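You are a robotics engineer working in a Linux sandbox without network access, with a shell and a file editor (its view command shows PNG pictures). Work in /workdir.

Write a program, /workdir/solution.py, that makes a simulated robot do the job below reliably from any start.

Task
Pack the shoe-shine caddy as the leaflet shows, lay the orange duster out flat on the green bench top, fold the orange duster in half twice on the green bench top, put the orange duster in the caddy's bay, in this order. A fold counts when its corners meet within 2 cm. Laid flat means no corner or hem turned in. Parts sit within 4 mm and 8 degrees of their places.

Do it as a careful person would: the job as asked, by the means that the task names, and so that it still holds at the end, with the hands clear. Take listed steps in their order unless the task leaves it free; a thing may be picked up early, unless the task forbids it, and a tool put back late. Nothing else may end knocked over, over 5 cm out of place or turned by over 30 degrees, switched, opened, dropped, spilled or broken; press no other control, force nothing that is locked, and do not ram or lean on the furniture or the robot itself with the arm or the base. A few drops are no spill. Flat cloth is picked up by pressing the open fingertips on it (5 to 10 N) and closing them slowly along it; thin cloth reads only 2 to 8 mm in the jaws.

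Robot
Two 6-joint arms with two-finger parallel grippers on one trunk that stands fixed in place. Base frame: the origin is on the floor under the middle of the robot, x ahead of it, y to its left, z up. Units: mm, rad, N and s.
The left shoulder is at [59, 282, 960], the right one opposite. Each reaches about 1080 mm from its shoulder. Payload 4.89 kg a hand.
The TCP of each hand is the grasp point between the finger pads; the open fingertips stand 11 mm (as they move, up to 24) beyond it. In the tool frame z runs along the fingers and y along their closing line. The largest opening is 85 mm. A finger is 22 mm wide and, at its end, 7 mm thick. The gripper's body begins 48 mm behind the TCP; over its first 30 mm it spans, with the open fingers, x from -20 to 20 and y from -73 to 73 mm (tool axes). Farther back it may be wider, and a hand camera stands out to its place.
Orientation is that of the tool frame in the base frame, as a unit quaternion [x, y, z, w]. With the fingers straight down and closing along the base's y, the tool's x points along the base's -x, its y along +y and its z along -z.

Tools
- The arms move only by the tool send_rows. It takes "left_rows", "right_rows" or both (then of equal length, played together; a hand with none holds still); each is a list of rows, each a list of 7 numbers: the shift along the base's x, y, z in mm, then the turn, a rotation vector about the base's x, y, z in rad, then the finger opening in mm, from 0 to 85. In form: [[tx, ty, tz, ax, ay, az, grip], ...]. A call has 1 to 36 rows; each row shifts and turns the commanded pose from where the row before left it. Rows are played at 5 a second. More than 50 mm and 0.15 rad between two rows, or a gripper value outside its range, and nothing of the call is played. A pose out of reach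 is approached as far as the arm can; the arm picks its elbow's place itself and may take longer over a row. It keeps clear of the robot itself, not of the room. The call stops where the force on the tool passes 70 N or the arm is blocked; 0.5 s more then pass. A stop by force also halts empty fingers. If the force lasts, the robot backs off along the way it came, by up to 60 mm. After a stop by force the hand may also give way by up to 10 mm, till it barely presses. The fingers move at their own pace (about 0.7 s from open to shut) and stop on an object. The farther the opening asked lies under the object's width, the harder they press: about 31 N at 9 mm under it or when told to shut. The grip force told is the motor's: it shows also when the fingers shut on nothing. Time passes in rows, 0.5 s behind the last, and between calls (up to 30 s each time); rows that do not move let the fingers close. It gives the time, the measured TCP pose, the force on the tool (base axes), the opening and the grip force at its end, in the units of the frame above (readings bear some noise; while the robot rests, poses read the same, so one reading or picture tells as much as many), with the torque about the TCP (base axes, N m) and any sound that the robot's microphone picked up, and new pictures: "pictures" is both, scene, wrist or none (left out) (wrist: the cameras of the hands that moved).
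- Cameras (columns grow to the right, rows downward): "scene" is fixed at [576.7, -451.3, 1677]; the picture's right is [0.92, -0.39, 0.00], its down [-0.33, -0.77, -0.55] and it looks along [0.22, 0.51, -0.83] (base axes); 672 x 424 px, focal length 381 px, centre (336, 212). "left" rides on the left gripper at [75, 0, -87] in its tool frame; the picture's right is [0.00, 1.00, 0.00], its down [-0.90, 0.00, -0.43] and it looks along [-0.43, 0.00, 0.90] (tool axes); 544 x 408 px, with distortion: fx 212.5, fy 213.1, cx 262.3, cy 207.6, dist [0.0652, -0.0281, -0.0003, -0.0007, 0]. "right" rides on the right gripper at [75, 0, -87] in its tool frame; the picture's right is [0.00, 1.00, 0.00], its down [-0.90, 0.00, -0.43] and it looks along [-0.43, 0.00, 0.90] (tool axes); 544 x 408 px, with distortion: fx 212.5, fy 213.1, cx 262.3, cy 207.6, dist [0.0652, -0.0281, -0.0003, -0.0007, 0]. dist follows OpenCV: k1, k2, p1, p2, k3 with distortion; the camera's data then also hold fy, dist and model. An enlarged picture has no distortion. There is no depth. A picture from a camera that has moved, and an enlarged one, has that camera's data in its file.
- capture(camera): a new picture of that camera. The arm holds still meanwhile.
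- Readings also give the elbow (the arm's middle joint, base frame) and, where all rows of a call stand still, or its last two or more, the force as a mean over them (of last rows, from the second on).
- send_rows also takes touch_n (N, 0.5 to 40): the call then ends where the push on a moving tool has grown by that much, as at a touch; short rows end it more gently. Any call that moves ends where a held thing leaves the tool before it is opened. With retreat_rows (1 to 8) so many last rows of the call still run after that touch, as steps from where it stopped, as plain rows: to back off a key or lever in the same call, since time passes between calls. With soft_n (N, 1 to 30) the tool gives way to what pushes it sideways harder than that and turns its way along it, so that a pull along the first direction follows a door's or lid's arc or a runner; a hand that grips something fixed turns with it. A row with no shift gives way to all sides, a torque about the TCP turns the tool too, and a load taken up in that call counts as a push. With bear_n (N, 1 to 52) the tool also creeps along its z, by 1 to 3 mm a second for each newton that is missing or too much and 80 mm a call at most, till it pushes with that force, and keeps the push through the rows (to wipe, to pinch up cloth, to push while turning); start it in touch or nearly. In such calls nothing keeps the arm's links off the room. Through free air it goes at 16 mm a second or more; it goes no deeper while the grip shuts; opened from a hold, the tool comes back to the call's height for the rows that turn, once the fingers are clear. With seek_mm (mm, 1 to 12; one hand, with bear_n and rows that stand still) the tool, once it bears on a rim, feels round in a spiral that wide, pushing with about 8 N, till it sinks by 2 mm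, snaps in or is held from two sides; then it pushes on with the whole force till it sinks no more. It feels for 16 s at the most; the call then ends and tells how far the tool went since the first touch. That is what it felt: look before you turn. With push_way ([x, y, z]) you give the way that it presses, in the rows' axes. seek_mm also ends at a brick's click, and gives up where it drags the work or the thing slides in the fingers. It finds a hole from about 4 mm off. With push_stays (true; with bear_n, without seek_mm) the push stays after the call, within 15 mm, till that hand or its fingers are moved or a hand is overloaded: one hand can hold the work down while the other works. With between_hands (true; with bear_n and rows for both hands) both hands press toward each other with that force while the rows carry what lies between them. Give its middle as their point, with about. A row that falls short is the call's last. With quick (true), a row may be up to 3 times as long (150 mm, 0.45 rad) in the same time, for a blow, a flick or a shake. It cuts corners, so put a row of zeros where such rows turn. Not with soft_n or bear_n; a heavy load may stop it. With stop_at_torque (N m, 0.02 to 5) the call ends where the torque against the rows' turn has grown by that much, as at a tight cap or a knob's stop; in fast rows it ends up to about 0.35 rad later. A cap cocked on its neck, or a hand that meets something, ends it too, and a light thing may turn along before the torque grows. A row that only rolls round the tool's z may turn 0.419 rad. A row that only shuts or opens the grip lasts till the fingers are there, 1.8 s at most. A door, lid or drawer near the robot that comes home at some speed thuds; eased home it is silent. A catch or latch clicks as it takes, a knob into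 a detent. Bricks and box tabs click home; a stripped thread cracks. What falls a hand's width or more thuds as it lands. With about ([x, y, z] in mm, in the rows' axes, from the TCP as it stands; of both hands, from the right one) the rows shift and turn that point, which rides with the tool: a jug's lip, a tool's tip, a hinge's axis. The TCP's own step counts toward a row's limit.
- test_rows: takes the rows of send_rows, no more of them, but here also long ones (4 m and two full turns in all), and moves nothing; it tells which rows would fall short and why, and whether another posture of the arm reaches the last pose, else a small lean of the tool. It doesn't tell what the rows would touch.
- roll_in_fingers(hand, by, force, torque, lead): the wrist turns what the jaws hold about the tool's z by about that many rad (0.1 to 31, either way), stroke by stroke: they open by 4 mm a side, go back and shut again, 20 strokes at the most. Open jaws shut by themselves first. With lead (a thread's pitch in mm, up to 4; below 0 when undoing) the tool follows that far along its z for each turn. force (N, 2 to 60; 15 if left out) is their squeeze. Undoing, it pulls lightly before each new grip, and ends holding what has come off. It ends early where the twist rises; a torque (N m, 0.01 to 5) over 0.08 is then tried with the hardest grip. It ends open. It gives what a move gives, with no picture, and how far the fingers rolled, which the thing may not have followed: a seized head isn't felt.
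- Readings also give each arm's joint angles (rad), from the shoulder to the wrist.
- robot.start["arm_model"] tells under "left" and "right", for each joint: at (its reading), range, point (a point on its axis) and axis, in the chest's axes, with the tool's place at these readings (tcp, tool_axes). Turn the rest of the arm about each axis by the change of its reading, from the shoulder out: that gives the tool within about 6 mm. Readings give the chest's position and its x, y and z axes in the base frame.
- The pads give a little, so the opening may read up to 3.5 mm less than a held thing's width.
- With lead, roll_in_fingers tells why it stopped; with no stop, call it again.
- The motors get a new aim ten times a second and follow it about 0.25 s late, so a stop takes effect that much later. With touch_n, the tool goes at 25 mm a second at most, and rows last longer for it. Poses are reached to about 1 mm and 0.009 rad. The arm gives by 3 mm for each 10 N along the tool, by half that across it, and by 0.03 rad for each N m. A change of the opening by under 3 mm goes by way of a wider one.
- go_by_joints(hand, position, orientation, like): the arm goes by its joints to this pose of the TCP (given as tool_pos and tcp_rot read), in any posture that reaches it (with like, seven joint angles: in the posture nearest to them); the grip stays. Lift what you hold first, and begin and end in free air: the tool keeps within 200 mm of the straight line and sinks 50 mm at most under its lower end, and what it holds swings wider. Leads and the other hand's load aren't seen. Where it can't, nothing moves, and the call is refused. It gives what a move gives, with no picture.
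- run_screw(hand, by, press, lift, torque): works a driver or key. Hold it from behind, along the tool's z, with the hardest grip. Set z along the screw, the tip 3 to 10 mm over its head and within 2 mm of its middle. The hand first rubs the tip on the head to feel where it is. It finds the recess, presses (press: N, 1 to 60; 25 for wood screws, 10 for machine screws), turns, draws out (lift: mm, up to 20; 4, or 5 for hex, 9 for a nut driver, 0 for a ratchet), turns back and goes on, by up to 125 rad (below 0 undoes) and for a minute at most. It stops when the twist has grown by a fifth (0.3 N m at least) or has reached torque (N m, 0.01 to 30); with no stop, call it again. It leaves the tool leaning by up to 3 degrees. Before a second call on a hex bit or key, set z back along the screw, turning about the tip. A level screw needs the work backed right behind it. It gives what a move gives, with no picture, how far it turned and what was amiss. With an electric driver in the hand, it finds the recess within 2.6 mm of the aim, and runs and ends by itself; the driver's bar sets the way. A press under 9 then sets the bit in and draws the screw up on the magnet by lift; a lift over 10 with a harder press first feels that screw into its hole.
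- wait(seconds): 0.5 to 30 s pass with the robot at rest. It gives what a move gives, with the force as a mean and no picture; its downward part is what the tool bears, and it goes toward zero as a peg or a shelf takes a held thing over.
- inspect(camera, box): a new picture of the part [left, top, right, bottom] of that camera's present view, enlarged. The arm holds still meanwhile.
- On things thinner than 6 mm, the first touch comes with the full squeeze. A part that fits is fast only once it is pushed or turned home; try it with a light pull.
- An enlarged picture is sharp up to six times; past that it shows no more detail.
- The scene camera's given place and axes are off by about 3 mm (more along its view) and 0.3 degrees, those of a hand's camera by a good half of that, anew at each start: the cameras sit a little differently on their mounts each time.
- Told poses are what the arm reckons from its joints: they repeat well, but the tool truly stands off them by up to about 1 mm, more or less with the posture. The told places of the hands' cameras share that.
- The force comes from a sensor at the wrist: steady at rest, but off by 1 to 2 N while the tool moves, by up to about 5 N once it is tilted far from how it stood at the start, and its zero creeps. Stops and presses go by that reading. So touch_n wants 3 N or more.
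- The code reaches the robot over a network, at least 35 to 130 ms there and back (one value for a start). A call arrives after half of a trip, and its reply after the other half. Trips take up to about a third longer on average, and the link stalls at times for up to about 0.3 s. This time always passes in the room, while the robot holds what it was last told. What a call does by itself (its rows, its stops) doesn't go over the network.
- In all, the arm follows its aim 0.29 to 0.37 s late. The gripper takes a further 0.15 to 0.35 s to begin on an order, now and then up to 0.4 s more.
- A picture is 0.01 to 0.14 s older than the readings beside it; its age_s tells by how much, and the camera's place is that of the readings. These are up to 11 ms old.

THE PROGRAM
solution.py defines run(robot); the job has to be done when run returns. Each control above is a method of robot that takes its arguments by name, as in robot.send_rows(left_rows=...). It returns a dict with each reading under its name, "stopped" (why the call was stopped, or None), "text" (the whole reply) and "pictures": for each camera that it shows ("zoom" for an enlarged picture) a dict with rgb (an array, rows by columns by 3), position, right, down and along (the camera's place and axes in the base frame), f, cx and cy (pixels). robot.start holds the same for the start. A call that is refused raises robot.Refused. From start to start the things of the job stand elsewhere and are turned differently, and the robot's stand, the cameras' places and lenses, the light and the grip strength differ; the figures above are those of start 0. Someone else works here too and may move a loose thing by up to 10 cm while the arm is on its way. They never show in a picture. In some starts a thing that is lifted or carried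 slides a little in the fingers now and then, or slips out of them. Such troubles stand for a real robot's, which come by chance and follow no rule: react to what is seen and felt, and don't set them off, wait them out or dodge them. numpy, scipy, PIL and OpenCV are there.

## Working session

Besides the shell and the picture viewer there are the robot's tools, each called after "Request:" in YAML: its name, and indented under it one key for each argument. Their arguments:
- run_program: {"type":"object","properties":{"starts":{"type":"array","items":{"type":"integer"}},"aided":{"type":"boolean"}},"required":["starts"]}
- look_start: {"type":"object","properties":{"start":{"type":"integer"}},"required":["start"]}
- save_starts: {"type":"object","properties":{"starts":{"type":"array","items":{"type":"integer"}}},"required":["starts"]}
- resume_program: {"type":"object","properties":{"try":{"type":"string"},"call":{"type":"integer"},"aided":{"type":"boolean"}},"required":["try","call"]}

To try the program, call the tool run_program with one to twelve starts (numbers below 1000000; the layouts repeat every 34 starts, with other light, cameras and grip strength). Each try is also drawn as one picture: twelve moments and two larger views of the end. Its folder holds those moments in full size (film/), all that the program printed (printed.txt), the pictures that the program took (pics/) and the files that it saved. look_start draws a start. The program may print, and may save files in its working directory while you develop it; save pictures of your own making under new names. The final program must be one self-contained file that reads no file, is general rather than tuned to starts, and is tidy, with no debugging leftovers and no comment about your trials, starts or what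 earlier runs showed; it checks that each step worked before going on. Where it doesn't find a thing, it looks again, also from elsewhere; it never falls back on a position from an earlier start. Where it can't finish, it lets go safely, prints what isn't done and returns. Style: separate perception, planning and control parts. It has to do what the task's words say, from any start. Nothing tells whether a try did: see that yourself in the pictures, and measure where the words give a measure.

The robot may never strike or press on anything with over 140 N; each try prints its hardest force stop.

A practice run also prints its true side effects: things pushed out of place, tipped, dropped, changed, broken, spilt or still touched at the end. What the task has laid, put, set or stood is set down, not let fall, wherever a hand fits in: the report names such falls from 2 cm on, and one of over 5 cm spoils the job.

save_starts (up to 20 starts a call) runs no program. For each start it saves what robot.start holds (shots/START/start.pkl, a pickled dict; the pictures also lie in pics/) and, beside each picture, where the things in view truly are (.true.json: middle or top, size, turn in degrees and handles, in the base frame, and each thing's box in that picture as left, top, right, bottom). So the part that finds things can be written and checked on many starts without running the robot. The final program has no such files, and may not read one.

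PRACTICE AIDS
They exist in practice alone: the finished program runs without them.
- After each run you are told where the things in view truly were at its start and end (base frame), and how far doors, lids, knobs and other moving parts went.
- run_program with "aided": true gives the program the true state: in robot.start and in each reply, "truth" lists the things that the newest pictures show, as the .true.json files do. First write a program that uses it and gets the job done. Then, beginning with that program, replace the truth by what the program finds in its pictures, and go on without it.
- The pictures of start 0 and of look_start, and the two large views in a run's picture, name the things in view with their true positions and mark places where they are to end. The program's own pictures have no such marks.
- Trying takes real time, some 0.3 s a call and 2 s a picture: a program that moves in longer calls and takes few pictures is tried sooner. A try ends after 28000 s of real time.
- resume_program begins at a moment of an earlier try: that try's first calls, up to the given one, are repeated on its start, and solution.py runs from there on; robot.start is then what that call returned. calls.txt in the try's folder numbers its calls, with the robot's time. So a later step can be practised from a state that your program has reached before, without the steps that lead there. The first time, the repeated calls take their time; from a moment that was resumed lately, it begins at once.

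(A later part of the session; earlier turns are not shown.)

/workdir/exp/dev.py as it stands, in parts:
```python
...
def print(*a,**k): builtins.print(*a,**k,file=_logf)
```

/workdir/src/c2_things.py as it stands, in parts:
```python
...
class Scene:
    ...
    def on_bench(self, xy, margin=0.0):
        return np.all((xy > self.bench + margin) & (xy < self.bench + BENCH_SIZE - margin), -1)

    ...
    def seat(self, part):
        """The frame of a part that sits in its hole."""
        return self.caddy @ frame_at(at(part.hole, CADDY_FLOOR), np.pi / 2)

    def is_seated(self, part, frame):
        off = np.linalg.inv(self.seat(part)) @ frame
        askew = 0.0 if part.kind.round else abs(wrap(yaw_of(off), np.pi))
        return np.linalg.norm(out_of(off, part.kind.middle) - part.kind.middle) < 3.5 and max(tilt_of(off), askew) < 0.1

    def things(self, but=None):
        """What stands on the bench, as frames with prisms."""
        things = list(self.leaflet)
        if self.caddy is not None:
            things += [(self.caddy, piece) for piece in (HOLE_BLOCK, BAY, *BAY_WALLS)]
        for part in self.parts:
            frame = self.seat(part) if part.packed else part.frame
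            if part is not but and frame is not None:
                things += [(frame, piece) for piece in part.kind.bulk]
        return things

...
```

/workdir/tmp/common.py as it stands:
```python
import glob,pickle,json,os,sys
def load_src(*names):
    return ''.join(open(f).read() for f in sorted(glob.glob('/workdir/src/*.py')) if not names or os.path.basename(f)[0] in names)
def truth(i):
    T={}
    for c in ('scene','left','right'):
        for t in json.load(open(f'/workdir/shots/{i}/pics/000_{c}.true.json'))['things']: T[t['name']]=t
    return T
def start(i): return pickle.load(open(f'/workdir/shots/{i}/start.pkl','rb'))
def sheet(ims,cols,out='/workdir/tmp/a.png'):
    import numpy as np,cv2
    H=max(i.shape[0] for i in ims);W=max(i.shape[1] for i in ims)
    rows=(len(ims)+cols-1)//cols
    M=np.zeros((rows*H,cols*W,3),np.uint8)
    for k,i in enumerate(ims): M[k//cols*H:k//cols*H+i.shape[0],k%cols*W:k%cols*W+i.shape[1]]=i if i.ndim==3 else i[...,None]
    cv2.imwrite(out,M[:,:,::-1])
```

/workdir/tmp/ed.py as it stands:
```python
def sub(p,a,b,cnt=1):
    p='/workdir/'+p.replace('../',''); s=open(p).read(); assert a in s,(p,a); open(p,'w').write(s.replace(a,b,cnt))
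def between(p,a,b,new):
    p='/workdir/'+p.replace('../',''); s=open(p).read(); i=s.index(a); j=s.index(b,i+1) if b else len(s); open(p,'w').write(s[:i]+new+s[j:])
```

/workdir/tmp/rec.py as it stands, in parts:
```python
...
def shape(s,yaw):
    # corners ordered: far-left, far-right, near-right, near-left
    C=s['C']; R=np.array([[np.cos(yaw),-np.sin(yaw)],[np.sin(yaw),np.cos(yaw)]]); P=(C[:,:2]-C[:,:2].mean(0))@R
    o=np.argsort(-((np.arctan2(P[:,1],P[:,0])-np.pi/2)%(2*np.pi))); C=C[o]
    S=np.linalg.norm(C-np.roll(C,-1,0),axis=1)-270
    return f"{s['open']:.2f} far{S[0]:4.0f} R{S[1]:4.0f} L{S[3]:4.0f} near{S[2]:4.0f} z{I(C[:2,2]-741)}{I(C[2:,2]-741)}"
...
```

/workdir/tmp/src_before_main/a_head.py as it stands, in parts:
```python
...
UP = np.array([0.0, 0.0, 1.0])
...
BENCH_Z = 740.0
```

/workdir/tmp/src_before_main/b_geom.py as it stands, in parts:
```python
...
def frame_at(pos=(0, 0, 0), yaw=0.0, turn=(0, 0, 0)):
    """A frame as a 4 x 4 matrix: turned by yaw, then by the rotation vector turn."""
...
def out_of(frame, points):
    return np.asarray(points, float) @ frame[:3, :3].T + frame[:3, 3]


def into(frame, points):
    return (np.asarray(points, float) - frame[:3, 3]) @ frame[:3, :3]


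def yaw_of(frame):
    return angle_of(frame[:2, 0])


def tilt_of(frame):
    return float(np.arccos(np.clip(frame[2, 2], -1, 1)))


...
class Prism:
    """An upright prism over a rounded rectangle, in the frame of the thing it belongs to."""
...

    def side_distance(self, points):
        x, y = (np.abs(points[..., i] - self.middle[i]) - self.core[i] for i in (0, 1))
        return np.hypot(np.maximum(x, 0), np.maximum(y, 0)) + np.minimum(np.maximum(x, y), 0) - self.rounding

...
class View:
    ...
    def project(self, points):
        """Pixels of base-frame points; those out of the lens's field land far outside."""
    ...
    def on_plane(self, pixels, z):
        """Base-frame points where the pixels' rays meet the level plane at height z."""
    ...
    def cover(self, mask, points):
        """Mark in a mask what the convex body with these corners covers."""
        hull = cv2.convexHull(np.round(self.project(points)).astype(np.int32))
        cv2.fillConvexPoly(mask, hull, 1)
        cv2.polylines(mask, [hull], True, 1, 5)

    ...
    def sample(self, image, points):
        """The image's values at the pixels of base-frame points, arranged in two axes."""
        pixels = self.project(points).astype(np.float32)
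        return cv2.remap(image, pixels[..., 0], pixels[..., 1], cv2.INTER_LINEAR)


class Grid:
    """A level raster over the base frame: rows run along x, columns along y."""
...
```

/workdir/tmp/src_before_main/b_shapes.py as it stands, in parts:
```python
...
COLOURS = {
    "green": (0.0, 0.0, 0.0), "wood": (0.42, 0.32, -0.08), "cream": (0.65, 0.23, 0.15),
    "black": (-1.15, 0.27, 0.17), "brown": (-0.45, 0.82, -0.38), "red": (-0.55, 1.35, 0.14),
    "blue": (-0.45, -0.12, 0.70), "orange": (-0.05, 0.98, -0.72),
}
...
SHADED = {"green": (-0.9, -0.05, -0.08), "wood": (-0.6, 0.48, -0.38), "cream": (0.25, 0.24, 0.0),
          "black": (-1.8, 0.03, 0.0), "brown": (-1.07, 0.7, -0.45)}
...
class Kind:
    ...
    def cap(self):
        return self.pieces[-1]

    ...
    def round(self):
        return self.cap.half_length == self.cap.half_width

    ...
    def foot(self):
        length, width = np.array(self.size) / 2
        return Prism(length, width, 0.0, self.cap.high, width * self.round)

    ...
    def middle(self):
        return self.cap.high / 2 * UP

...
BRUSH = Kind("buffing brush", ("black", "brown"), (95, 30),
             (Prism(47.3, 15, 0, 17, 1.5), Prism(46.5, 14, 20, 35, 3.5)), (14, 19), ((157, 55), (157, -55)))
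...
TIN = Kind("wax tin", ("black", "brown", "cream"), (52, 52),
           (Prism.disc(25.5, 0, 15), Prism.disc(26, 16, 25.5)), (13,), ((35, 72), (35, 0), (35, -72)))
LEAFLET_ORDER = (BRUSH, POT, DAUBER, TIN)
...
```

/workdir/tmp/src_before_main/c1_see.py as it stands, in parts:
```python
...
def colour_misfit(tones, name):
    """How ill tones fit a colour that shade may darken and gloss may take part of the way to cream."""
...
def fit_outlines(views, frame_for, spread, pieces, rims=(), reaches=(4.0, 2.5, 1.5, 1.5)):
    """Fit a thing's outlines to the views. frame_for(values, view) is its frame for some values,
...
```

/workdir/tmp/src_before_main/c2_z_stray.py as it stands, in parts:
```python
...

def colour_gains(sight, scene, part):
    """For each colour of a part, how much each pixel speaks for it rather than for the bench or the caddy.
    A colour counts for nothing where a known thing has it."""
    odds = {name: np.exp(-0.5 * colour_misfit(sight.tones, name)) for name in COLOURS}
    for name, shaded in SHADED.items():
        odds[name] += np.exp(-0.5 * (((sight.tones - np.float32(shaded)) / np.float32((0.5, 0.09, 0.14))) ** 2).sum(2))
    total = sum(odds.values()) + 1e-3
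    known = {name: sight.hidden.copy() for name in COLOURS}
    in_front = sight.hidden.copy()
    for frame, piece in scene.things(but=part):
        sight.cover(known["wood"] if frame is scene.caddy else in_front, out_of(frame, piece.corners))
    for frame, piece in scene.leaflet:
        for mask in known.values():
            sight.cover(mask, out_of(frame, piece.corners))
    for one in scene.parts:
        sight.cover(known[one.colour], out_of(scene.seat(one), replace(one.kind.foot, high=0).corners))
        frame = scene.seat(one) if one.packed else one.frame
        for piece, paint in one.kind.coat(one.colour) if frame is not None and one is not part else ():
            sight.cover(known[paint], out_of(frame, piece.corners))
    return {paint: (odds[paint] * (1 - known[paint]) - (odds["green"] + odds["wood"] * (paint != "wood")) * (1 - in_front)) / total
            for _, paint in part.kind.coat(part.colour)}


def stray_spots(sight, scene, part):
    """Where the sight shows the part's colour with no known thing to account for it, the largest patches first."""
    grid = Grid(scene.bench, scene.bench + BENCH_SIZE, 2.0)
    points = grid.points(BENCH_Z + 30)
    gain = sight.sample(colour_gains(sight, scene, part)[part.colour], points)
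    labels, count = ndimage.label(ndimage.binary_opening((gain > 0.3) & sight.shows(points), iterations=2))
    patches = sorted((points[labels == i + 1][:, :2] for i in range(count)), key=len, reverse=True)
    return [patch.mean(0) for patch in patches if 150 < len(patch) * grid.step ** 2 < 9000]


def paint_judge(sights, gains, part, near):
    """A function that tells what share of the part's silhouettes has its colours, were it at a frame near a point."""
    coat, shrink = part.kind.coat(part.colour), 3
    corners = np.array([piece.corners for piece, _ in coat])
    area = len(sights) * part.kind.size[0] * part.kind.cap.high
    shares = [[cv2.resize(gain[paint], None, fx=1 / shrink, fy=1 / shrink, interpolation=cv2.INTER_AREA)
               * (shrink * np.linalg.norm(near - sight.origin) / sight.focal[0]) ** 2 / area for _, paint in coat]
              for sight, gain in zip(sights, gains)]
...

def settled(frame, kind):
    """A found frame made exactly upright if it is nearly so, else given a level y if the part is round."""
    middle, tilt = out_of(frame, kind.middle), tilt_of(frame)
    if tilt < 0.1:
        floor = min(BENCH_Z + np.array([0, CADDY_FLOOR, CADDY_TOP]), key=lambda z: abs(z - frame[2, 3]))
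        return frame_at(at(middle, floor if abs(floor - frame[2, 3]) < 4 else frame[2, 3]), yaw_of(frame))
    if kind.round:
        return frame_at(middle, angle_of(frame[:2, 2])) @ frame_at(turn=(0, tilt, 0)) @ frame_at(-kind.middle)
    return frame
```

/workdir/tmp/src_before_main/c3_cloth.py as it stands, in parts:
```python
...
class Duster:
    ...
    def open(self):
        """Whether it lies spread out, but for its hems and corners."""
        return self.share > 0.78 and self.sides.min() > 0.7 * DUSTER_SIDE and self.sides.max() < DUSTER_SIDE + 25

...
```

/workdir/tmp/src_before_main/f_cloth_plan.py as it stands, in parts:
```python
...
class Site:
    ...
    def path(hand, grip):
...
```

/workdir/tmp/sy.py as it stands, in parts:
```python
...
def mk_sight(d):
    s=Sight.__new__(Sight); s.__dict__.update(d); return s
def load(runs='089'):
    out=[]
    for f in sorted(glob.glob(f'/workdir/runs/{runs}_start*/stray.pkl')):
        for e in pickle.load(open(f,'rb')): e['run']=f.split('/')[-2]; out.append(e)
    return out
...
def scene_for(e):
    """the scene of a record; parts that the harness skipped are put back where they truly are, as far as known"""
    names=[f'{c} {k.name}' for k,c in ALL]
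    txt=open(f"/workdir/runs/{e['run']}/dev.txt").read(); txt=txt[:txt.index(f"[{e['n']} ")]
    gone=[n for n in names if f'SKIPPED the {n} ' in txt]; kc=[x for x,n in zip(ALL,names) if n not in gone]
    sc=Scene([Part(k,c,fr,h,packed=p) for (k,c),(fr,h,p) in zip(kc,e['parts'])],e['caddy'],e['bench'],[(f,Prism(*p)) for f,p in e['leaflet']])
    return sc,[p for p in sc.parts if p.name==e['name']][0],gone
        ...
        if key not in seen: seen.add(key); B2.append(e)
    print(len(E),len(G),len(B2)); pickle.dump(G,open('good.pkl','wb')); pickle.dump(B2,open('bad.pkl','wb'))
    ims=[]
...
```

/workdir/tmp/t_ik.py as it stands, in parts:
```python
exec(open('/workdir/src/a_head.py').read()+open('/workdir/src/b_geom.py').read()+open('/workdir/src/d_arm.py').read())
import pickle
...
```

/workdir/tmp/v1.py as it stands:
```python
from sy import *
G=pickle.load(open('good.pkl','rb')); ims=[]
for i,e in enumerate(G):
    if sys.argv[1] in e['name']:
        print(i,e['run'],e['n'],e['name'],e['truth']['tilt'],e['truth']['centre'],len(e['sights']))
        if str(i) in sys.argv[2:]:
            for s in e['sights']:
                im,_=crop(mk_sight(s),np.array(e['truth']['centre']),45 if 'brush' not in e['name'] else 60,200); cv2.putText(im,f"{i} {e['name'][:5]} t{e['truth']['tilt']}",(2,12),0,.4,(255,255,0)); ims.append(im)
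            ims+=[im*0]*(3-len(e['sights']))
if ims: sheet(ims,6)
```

View /workdir/tmp/a.png

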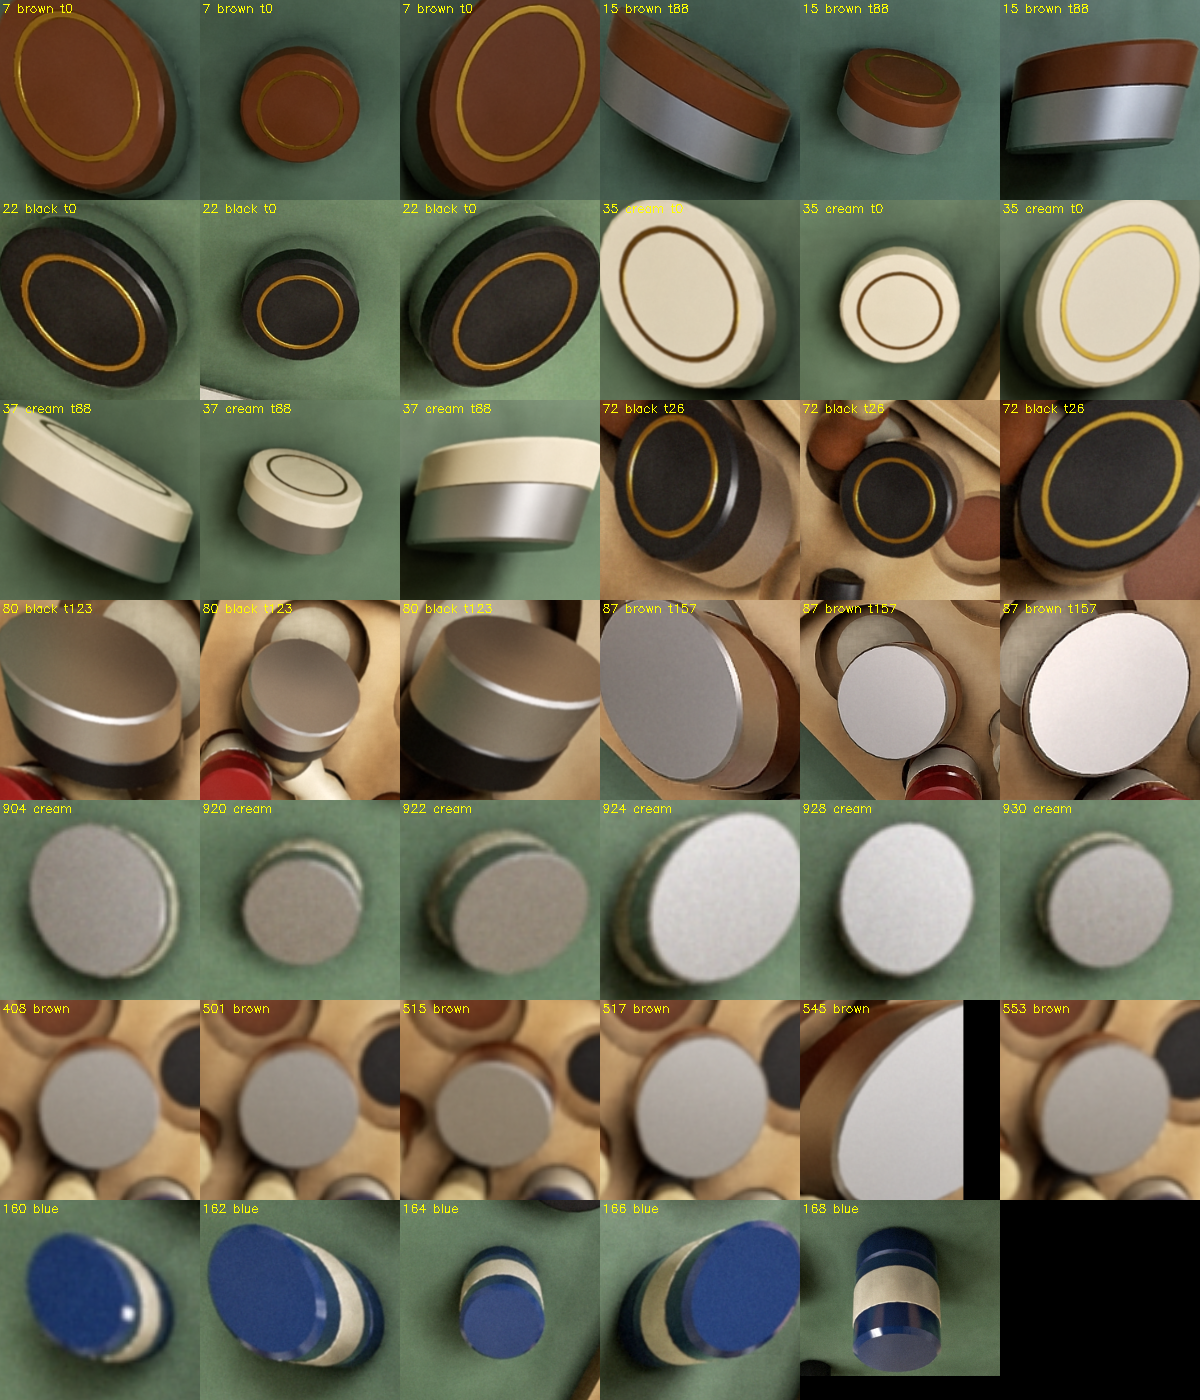

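```bash
cd /workdir/tmp; python3 v1.py brush
```

```text
0 089_start1 40 black buffing brush 90 [348.0, -289.0, 755.0] 3
1 089_start1 63 black buffing brush 90 [353.0, -293.0, 755.0] 3
2 089_start1 77 black buffing brush 90 [321.0, -325.0, 755.0] 3
3 089_start1 100 black buffing brush 90 [324.0, -328.0, 755.0] 3
11 089_start10 41 black buffing brush 0 [822.0, -60.0, 781.0] 3
16 089_start13 67 brown buffing brush 90 [859.0, -53.0, 778.0] 3
27 089_start14 43 black buffing brush 0 [792.0, -72.0, 781.0] 3
28 089_start14 79 brown buffing brush 0 [849.0, -426.0, 758.0] 3
29 089_start14 96 brown buffing brush 0 [861.0, -342.0, 758.0] 3
38 089_start15 42 black buffing brush 94 [811.0, -134.0, 787.0] 3
46 089_start2 49 black buffing brush 22 [848.0, -153.0, 773.0] 3
52 089_start3 43 black buffing brush 90 [776.0, -223.0, 755.0] 3
53 089_start3 103 brown buffing brush 90 [710.0, -271.0, 755.0] 3
57 089_start38 43 black buffing brush 90 [779.0, -216.0, 755.0] 3
58 089_start38 93 brown buffing brush 0 [656.0, -270.0, 758.0] 3
67 089_start43 43 black buffing brush 0 [666.0, -194.0, 758.0] 3
68 089_start43 77 brown buffing brush 10 [651.0, -97.0, 778.0] 3
75 089_start5 42 black buffing brush 0 [883.0, -30.0, 781.0] 3
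76 089_start5 75 brown buffing brush 0 [893.0, -475.0, 758.0] 3
77 089_start5 93 brown buffing brush 90 [949.0, -244.0, 755.0] 3
78 089_start5 116 brown buffing brush 90 [952.0, -243.0, 755.0] 3
82 089_start7 43 black buffing brush 0 [849.0, -29.0, 781.0] 3
```

```bash
cd /workdir/tmp; python3 - <<'E'
from ed import *
sub('src/b_shapes.py','''(13,), ((35, 72), (35, 0), (35, -72)))''','''(13,), ((35, 72), (35, 0), (35, -72)),
           (0, 15, "metal"))''')
between('src/c2_z_stray.py','def colour_gains','def settled','''def colour_gains(sight, scene, part):
    """For each colour of a part, how much each pixel speaks for it rather than for what lies under it.
    A colour counts for nothing where a known thing has it. Metal looks grey or mirrors what it lies on."""
    odds = {name: np.exp(-0.5 * colour_misfit(sight.tones, name)) for name in COLOURS}
    for name, shaded in SHADED.items():
        odds[name] += np.exp(-0.5 * (((sight.tones - np.float32(shaded)) / np.float32((0.5, 0.09, 0.14))) ** 2).sum(2))
    total = sum(odds.values()) + 1e-3
    pixels = np.dstack(np.indices(sight.size)).swapaxes(0, 1)
    unknown = sight.hidden | ~scene.on_bench(sight.on_plane(pixels, BENCH_Z)[..., :2], 5)
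    for frame, piece in scene.leaflet:
        sight.cover(unknown, out_of(frame, piece.grown(10).corners))
    known = {name: unknown.copy() for name in (*COLOURS, "metal")}
    for frame, piece in scene.things(but=part):
        sight.cover(known["wood"] if frame is scene.caddy else unknown, out_of(frame, piece.corners))
    for one in scene.parts:
        sight.cover(known[one.colour], out_of(scene.seat(one), replace(one.kind.foot, high=0).corners))
        for piece, paint in one.kind.coat(one.colour) if one is not part and scene.frame_of(one) is not None else ():
            sight.cover(known[paint], out_of(scene.frame_of(one), piece.corners))

    def gain(paint):
        if paint == "metal":
            return 0.7 * odds["cream"] * (1 - known["cream"]) * (1 - known["metal"]) - 0.1
        under = odds["green"] + odds["orange"] + odds["wood"] * (paint != "wood")
        return odds[paint] * (1 - known[paint]) - under * (1 - unknown)

    return {paint: gain(paint) / total for _, paint in part.kind.coat(part.colour)}


def paint_judge(sights, gains, part, near):
    """A function that tells how well a part at a frame near some point would account for its colours in the sights."""
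    coat, shrink = part.kind.coat(part.colour), 3
    corners = np.array([piece.corners for piece, _ in coat] + [part.kind.foot.grown(7).corners])
    area = len(sights) * part.kind.size[0] * part.kind.cap.high
    shares = [[cv2.resize(image, None, fx=1 / shrink, fy=1 / shrink, interpolation=cv2.INTER_AREA)
               * (shrink * (near - sight.origin) @ sight.axes[2] / sight.focal[0]) ** 2 / area
               for image in (*(gain[paint] for _, paint in coat), -np.maximum(gain[part.colour], 0))]
              for sight, gain in zip(sights, gains)]

    def merit(frame):
        total, points = 0.0, out_of(frame, corners)
        for sight, images in zip(sights, shares):
            pixels = np.round(16 * ((sight.project(points) + 0.5) / shrink - 0.5)).astype(np.int32)
            labels = np.zeros(images[0].shape, np.uint8)
            from_above = into(frame, sight.origin)[2] > part.kind.middle[2]
            for i in (len(coat), *range(len(coat))[::1 if from_above else -1]):
                cv2.fillConvexPoly(labels, cv2.convexHull(pixels[i]), i + 1, shift=4)
            total += sum(image[labels == i + 1].sum() for i, image in enumerate(images))
        return total

    return merit


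def colour_cores(sights, gains, xy, reach):
    """The points within reach of xy where all the sights agree on showing a part's colours, the clearest first."""
    grid = Grid(xy - reach, xy + reach, 4.0)
    points = np.array([grid.points(BENCH_Z + z) for z in range(8, 80, 4)])
    level = points.reshape(len(points), -1, 3)
    shown = np.mean([sight.sample(np.maximum.reduce([image for paint, image in gain.items() if paint != "wood"]), level)
                     for sight, gain in zip(sights, gains)], 0)
    shown = ndimage.uniform_filter(shown.reshape(points.shape[:3]), 5, mode="constant")
    peaks = (shown == ndimage.maximum_filter(shown, (39, 25, 25))) & (shown > 0.05)
    return points[peaks][np.argsort(-shown[peaks])]


def fit_stray(sights, gains, part, core):
    """The frame of a part that lies anyhow at a point, how well its colours fit and the share of outline found."""
    kind = part.kind
    merit = paint_judge(sights, gains, part, core)
    steps = np.array([1, 1, 1, 0.035, 0.035, 1e-4 if kind.round else 0.035])

    def moved(frame, values):
        return frame @ frame_at(kind.middle + values[:3], turn=values[3:]) @ frame_at(-kind.middle)

    def climb(frame, size, tries):
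        simplex = np.vstack([np.zeros(6), np.diag(size * steps)])
        best = optimize.minimize(lambda values: -merit(moved(frame, values)), np.zeros(6), method="Nelder-Mead",
                                 options=dict(initial_simplex=simplex, maxfev=tries))
        return moved(frame, best.x)

    def sharpen(frame):
        values, found = fit_outlines(sights, lambda values, _: moved(frame, values), 3 * steps, kind.pieces)
        return moved(frame, values), merit(moved(frame, values)), found

    frames = [frame_at(core, yaw) @ frame_at(turn=(tilt, 0, 0)) @ frame_at(-kind.middle)
              for tilt in (0.3, np.pi / 2, np.pi - 0.3)[:2 + kind.round] for yaw in np.arange(8) * np.pi / 4]
    frames = sorted((climb(frame, 8, 150) for frame in frames), key=merit)[-4:]
    frames = [climb(frame, 4, 300) for frame in frames]
    turns = (np.pi,) if kind.round else (np.pi / 2, np.pi, -np.pi / 2)
    frames += [moved(frames[-1], np.array([0, 0, 0, turn, 0, 0])) for turn in turns]
    return max(map(sharpen, frames), key=lambda fit: fit[1] + fit[2])


def find_strays(sights, scene, part, xy, reach):
    """The fits of a part that lies anyhow within reach of xy, the best first."""
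    gains = [colour_gains(sight, scene, part) for sight in sights]
    fits = (fit_stray(sights, gains, part, core) for core in colour_cores(sights, gains, xy, reach)[:3])
    return sorted(fits, key=lambda fit: -fit[1])


''')
sub('src/b_geom.py','''    def side_distance(self, points):''','''    def grown(self, by):
        return Prism(self.half_length + by, self.half_width + by, self.low - by, self.high + by,
                     self.rounding and self.rounding + by, self.middle)

    def side_distance(self, points):''')
sub('src/c2_things.py','''            frame = self.seat(part) if part.packed else part.frame
            if part is not but and frame is not None:
                things += [(frame, piece) for piece in part.kind.bulk]
''','''            if part is not but and self.frame_of(part) is not None:
                things += [(self.frame_of(part), piece) for piece in part.kind.bulk]
''')
sub('src/c2_things.py','''    def is_seated(self''','''    def frame_of(self, part):
        return self.seat(part) if part.packed else part.frame

    def is_seated(self''')
E
cat > ev.py <<'E'
from sy import *
from multiprocessing import Pool
cv2.setNumThreads(1)
def one(a):
    f,i=a; e=DATA[f][i]; sc,part,gone=scene_for(e); S=[mk_sight(s) for s in e['sights']]; t0=time.time()
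    fits=find_strays(S,sc,part,e['xy'],50); t=e['truth']
    if not fits: return f,i,None,f"{f} {i} {e['name']} NONE t{t['tilt']} gone {len(gone)}"
    fr,me,fo=fits[0]; err=out_of(fr,part.kind.middle)-t['centre']; dt=np.degrees(tilt_of(fr))-t['tilt']
    return f,i,fits[0],f"{f} {i} {e['name']} t{t['tilt']} z{t['centre'][2]-740:.0f} err {np.linalg.norm(err):.1f} dtilt {dt:.0f} merit {me:.2f} found {fo:.2f} gone {len(gone)} {time.time()-t0:.0f}s"+(' <<<' if f=='good' and (np.linalg.norm(err)>4 or abs(dt)>8) else '')
DATA={f:pickle.load(open(f+'.pkl','rb')) for f in('good','bad')}
if __name__=='__main__':
    f=sys.argv[1]; idx=[int(x) for x in sys.argv[2:] if x.isdigit()] or [i for i,e in enumerate(DATA[f]) if len(sys.argv)<3 or sys.argv[2] in e['name']]
    R=pickle.load(open('fits.pkl','rb')) if os.path.exists('fits.pkl') else {}
    for f,i,fit,txt in Pool(2).imap(one,[(f,i) for i in idx]): print(txt,flush=True); R[f,i]=fit
    pickle.dump(R,open('fits.pkl','wb'))
E
export OMP_NUM_THREADS=1; time python3 ev.py good brush
```

```text
good 0 black buffing brush t90 z15 err 2.7 dtilt 6 merit 0.88 found 0.87 gone 0 2s
good 1 black buffing brush t90 z15 err 3.4 dtilt 12 merit 0.88 found 0.73 gone 0 3s <<<
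good 2 black buffing brush t90 z15 err 7.4 dtilt 22 merit 0.88 found 0.77 gone 0 2s <<<
good 3 black buffing brush t90 z15 err 2.6 dtilt 5 merit 0.90 found 0.83 gone 0 2s
good 11 black buffing brush t0 z41 err 2.7 dtilt 2 merit 0.83 found 0.93 gone 0 2s
good 16 brown buffing brush t90 z38 err 2.5 dtilt -7 merit 1.06 found 0.76 gone 0 3s
good 27 black buffing brush t0 z41 err 3.3 dtilt 2 merit 0.89 found 0.82 gone 0 2s
good 28 brown buffing brush t0 z18 err 4.1 dtilt 178 merit 0.81 found 0.77 gone 0 2s <<<
good 29 brown buffing brush t0 z18 err 2.1 dtilt 0 merit 0.94 found 0.82 gone 0 2s
good 38 black buffing brush t94 z47 err 1.5 dtilt 0 merit 1.19 found 0.81 gone 0 3s
good 46 black buffing brush t22 z33 err 3.9 dtilt -0 merit 0.93 found 0.79 gone 0 2s
good 52 black buffing brush t90 z15 err 1.8 dtilt -17 merit 0.96 found 0.82 gone 0 3s <<<
good 53 brown buffing brush t90 z15 err 1.8 dtilt -0 merit 0.85 found 0.81 gone 1 2s
good 57 black buffing brush t90 z15 err 2.7 dtilt 6 merit 1.19 found 0.81 gone 0 5s
good 58 brown buffing brush t0 z18 err 3.1 dtilt 3 merit 0.73 found 0.75 gone 1 3s
good 67 black buffing brush t0 z18 err 2.4 dtilt 1 merit 0.87 found 0.83 gone 0 4s
good 68 brown buffing brush t10 z38 err 2.3 dtilt 1 merit 0.34 found 0.80 gone 0 2s
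good 75 black buffing brush t0 z41 err 3.4 dtilt 1 merit 0.30 found 0.77 gone 0 2s
good 76 brown buffing brush t0 z18 err 5.2 dtilt 180 merit 0.79 found 0.91 gone 0 2s <<<
good 77 brown buffing brush t90 z15 err 2.6 dtilt -0 merit 0.86 found 0.80 gone 0 2s
good 78 brown buffing brush t90 z15 err 2.6 dtilt 0 merit 0.83 found 0.70 gone 0 2s
good 82 black buffing brush t0 z41 err 4.6 dtilt 3 merit 0.33 found 0.91 gone 0 2s <<<
real	0m30.002s
user	0m57.007s
sys	0m1.212s
```

```bash
cd /workdir/tmp; cat > v3.py <<'E'
from sy import *
G=pickle.load(open('good.pkl','rb')); R=pickle.load(open('fits.pkl','rb')); ims=[]
for i in (0,2,16,38,52,53,57,77,78):
    e=G[i]; fr=R['good',i][0]; m=np.array(e['truth']['centre'],float); yaw=yaw_of(fr); F=frame_at(m+15*UP,yaw)
    if i==38: F=fr@frame_at(BRUSH.middle)@frame_at(turn=(np.pi/2*np.sign(fr[2,1])*-1,0,0))@frame_at(15*UP)
    P=out_of(F,Grid((-55,-24),(55,24),0.3).points(0).swapaxes(0,1))
    print(i,e['truth']['yaw'],np.degrees(yaw),'fit lid side (+ = down in picture)',np.sign(fr[:3,2]@F[:3,1]))
    for s in e['sights']:
        s=mk_sight(s); im=s.sample(s.rgb,P); im=(255*(im/255.)**0.6).astype(np.uint8); cv2.putText(im,f"{i}",(2,12),0,.4,(255,255,0)); ims.append(im)
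sheet(ims,3)
E
python3 v3.py
```

```text
0 49.0 49.10855089191581 fit lid side (+ = down in picture) 1.0
2 50.0 49.334065041365726 fit lid side (+ = down in picture) 1.0
16 55.0 54.95733875288943 fit lid side (+ = down in picture) -1.0
38 162.0 161.6044527752383 fit lid side (+ = down in picture) -1.0
52 147.0 146.7416316914171 fit lid side (+ = down in picture) -1.0
53 114.0 113.93232205587545 fit lid side (+ = down in picture) -1.0
57 -157.0 -157.04754583727424 fit lid side (+ = down in picture) -1.0
77 116.0 116.3138335076919 fit lid side (+ = down in picture) -1.0
78 116.0 115.51091261572667 fit lid side (+ = down in picture) -1.0
```

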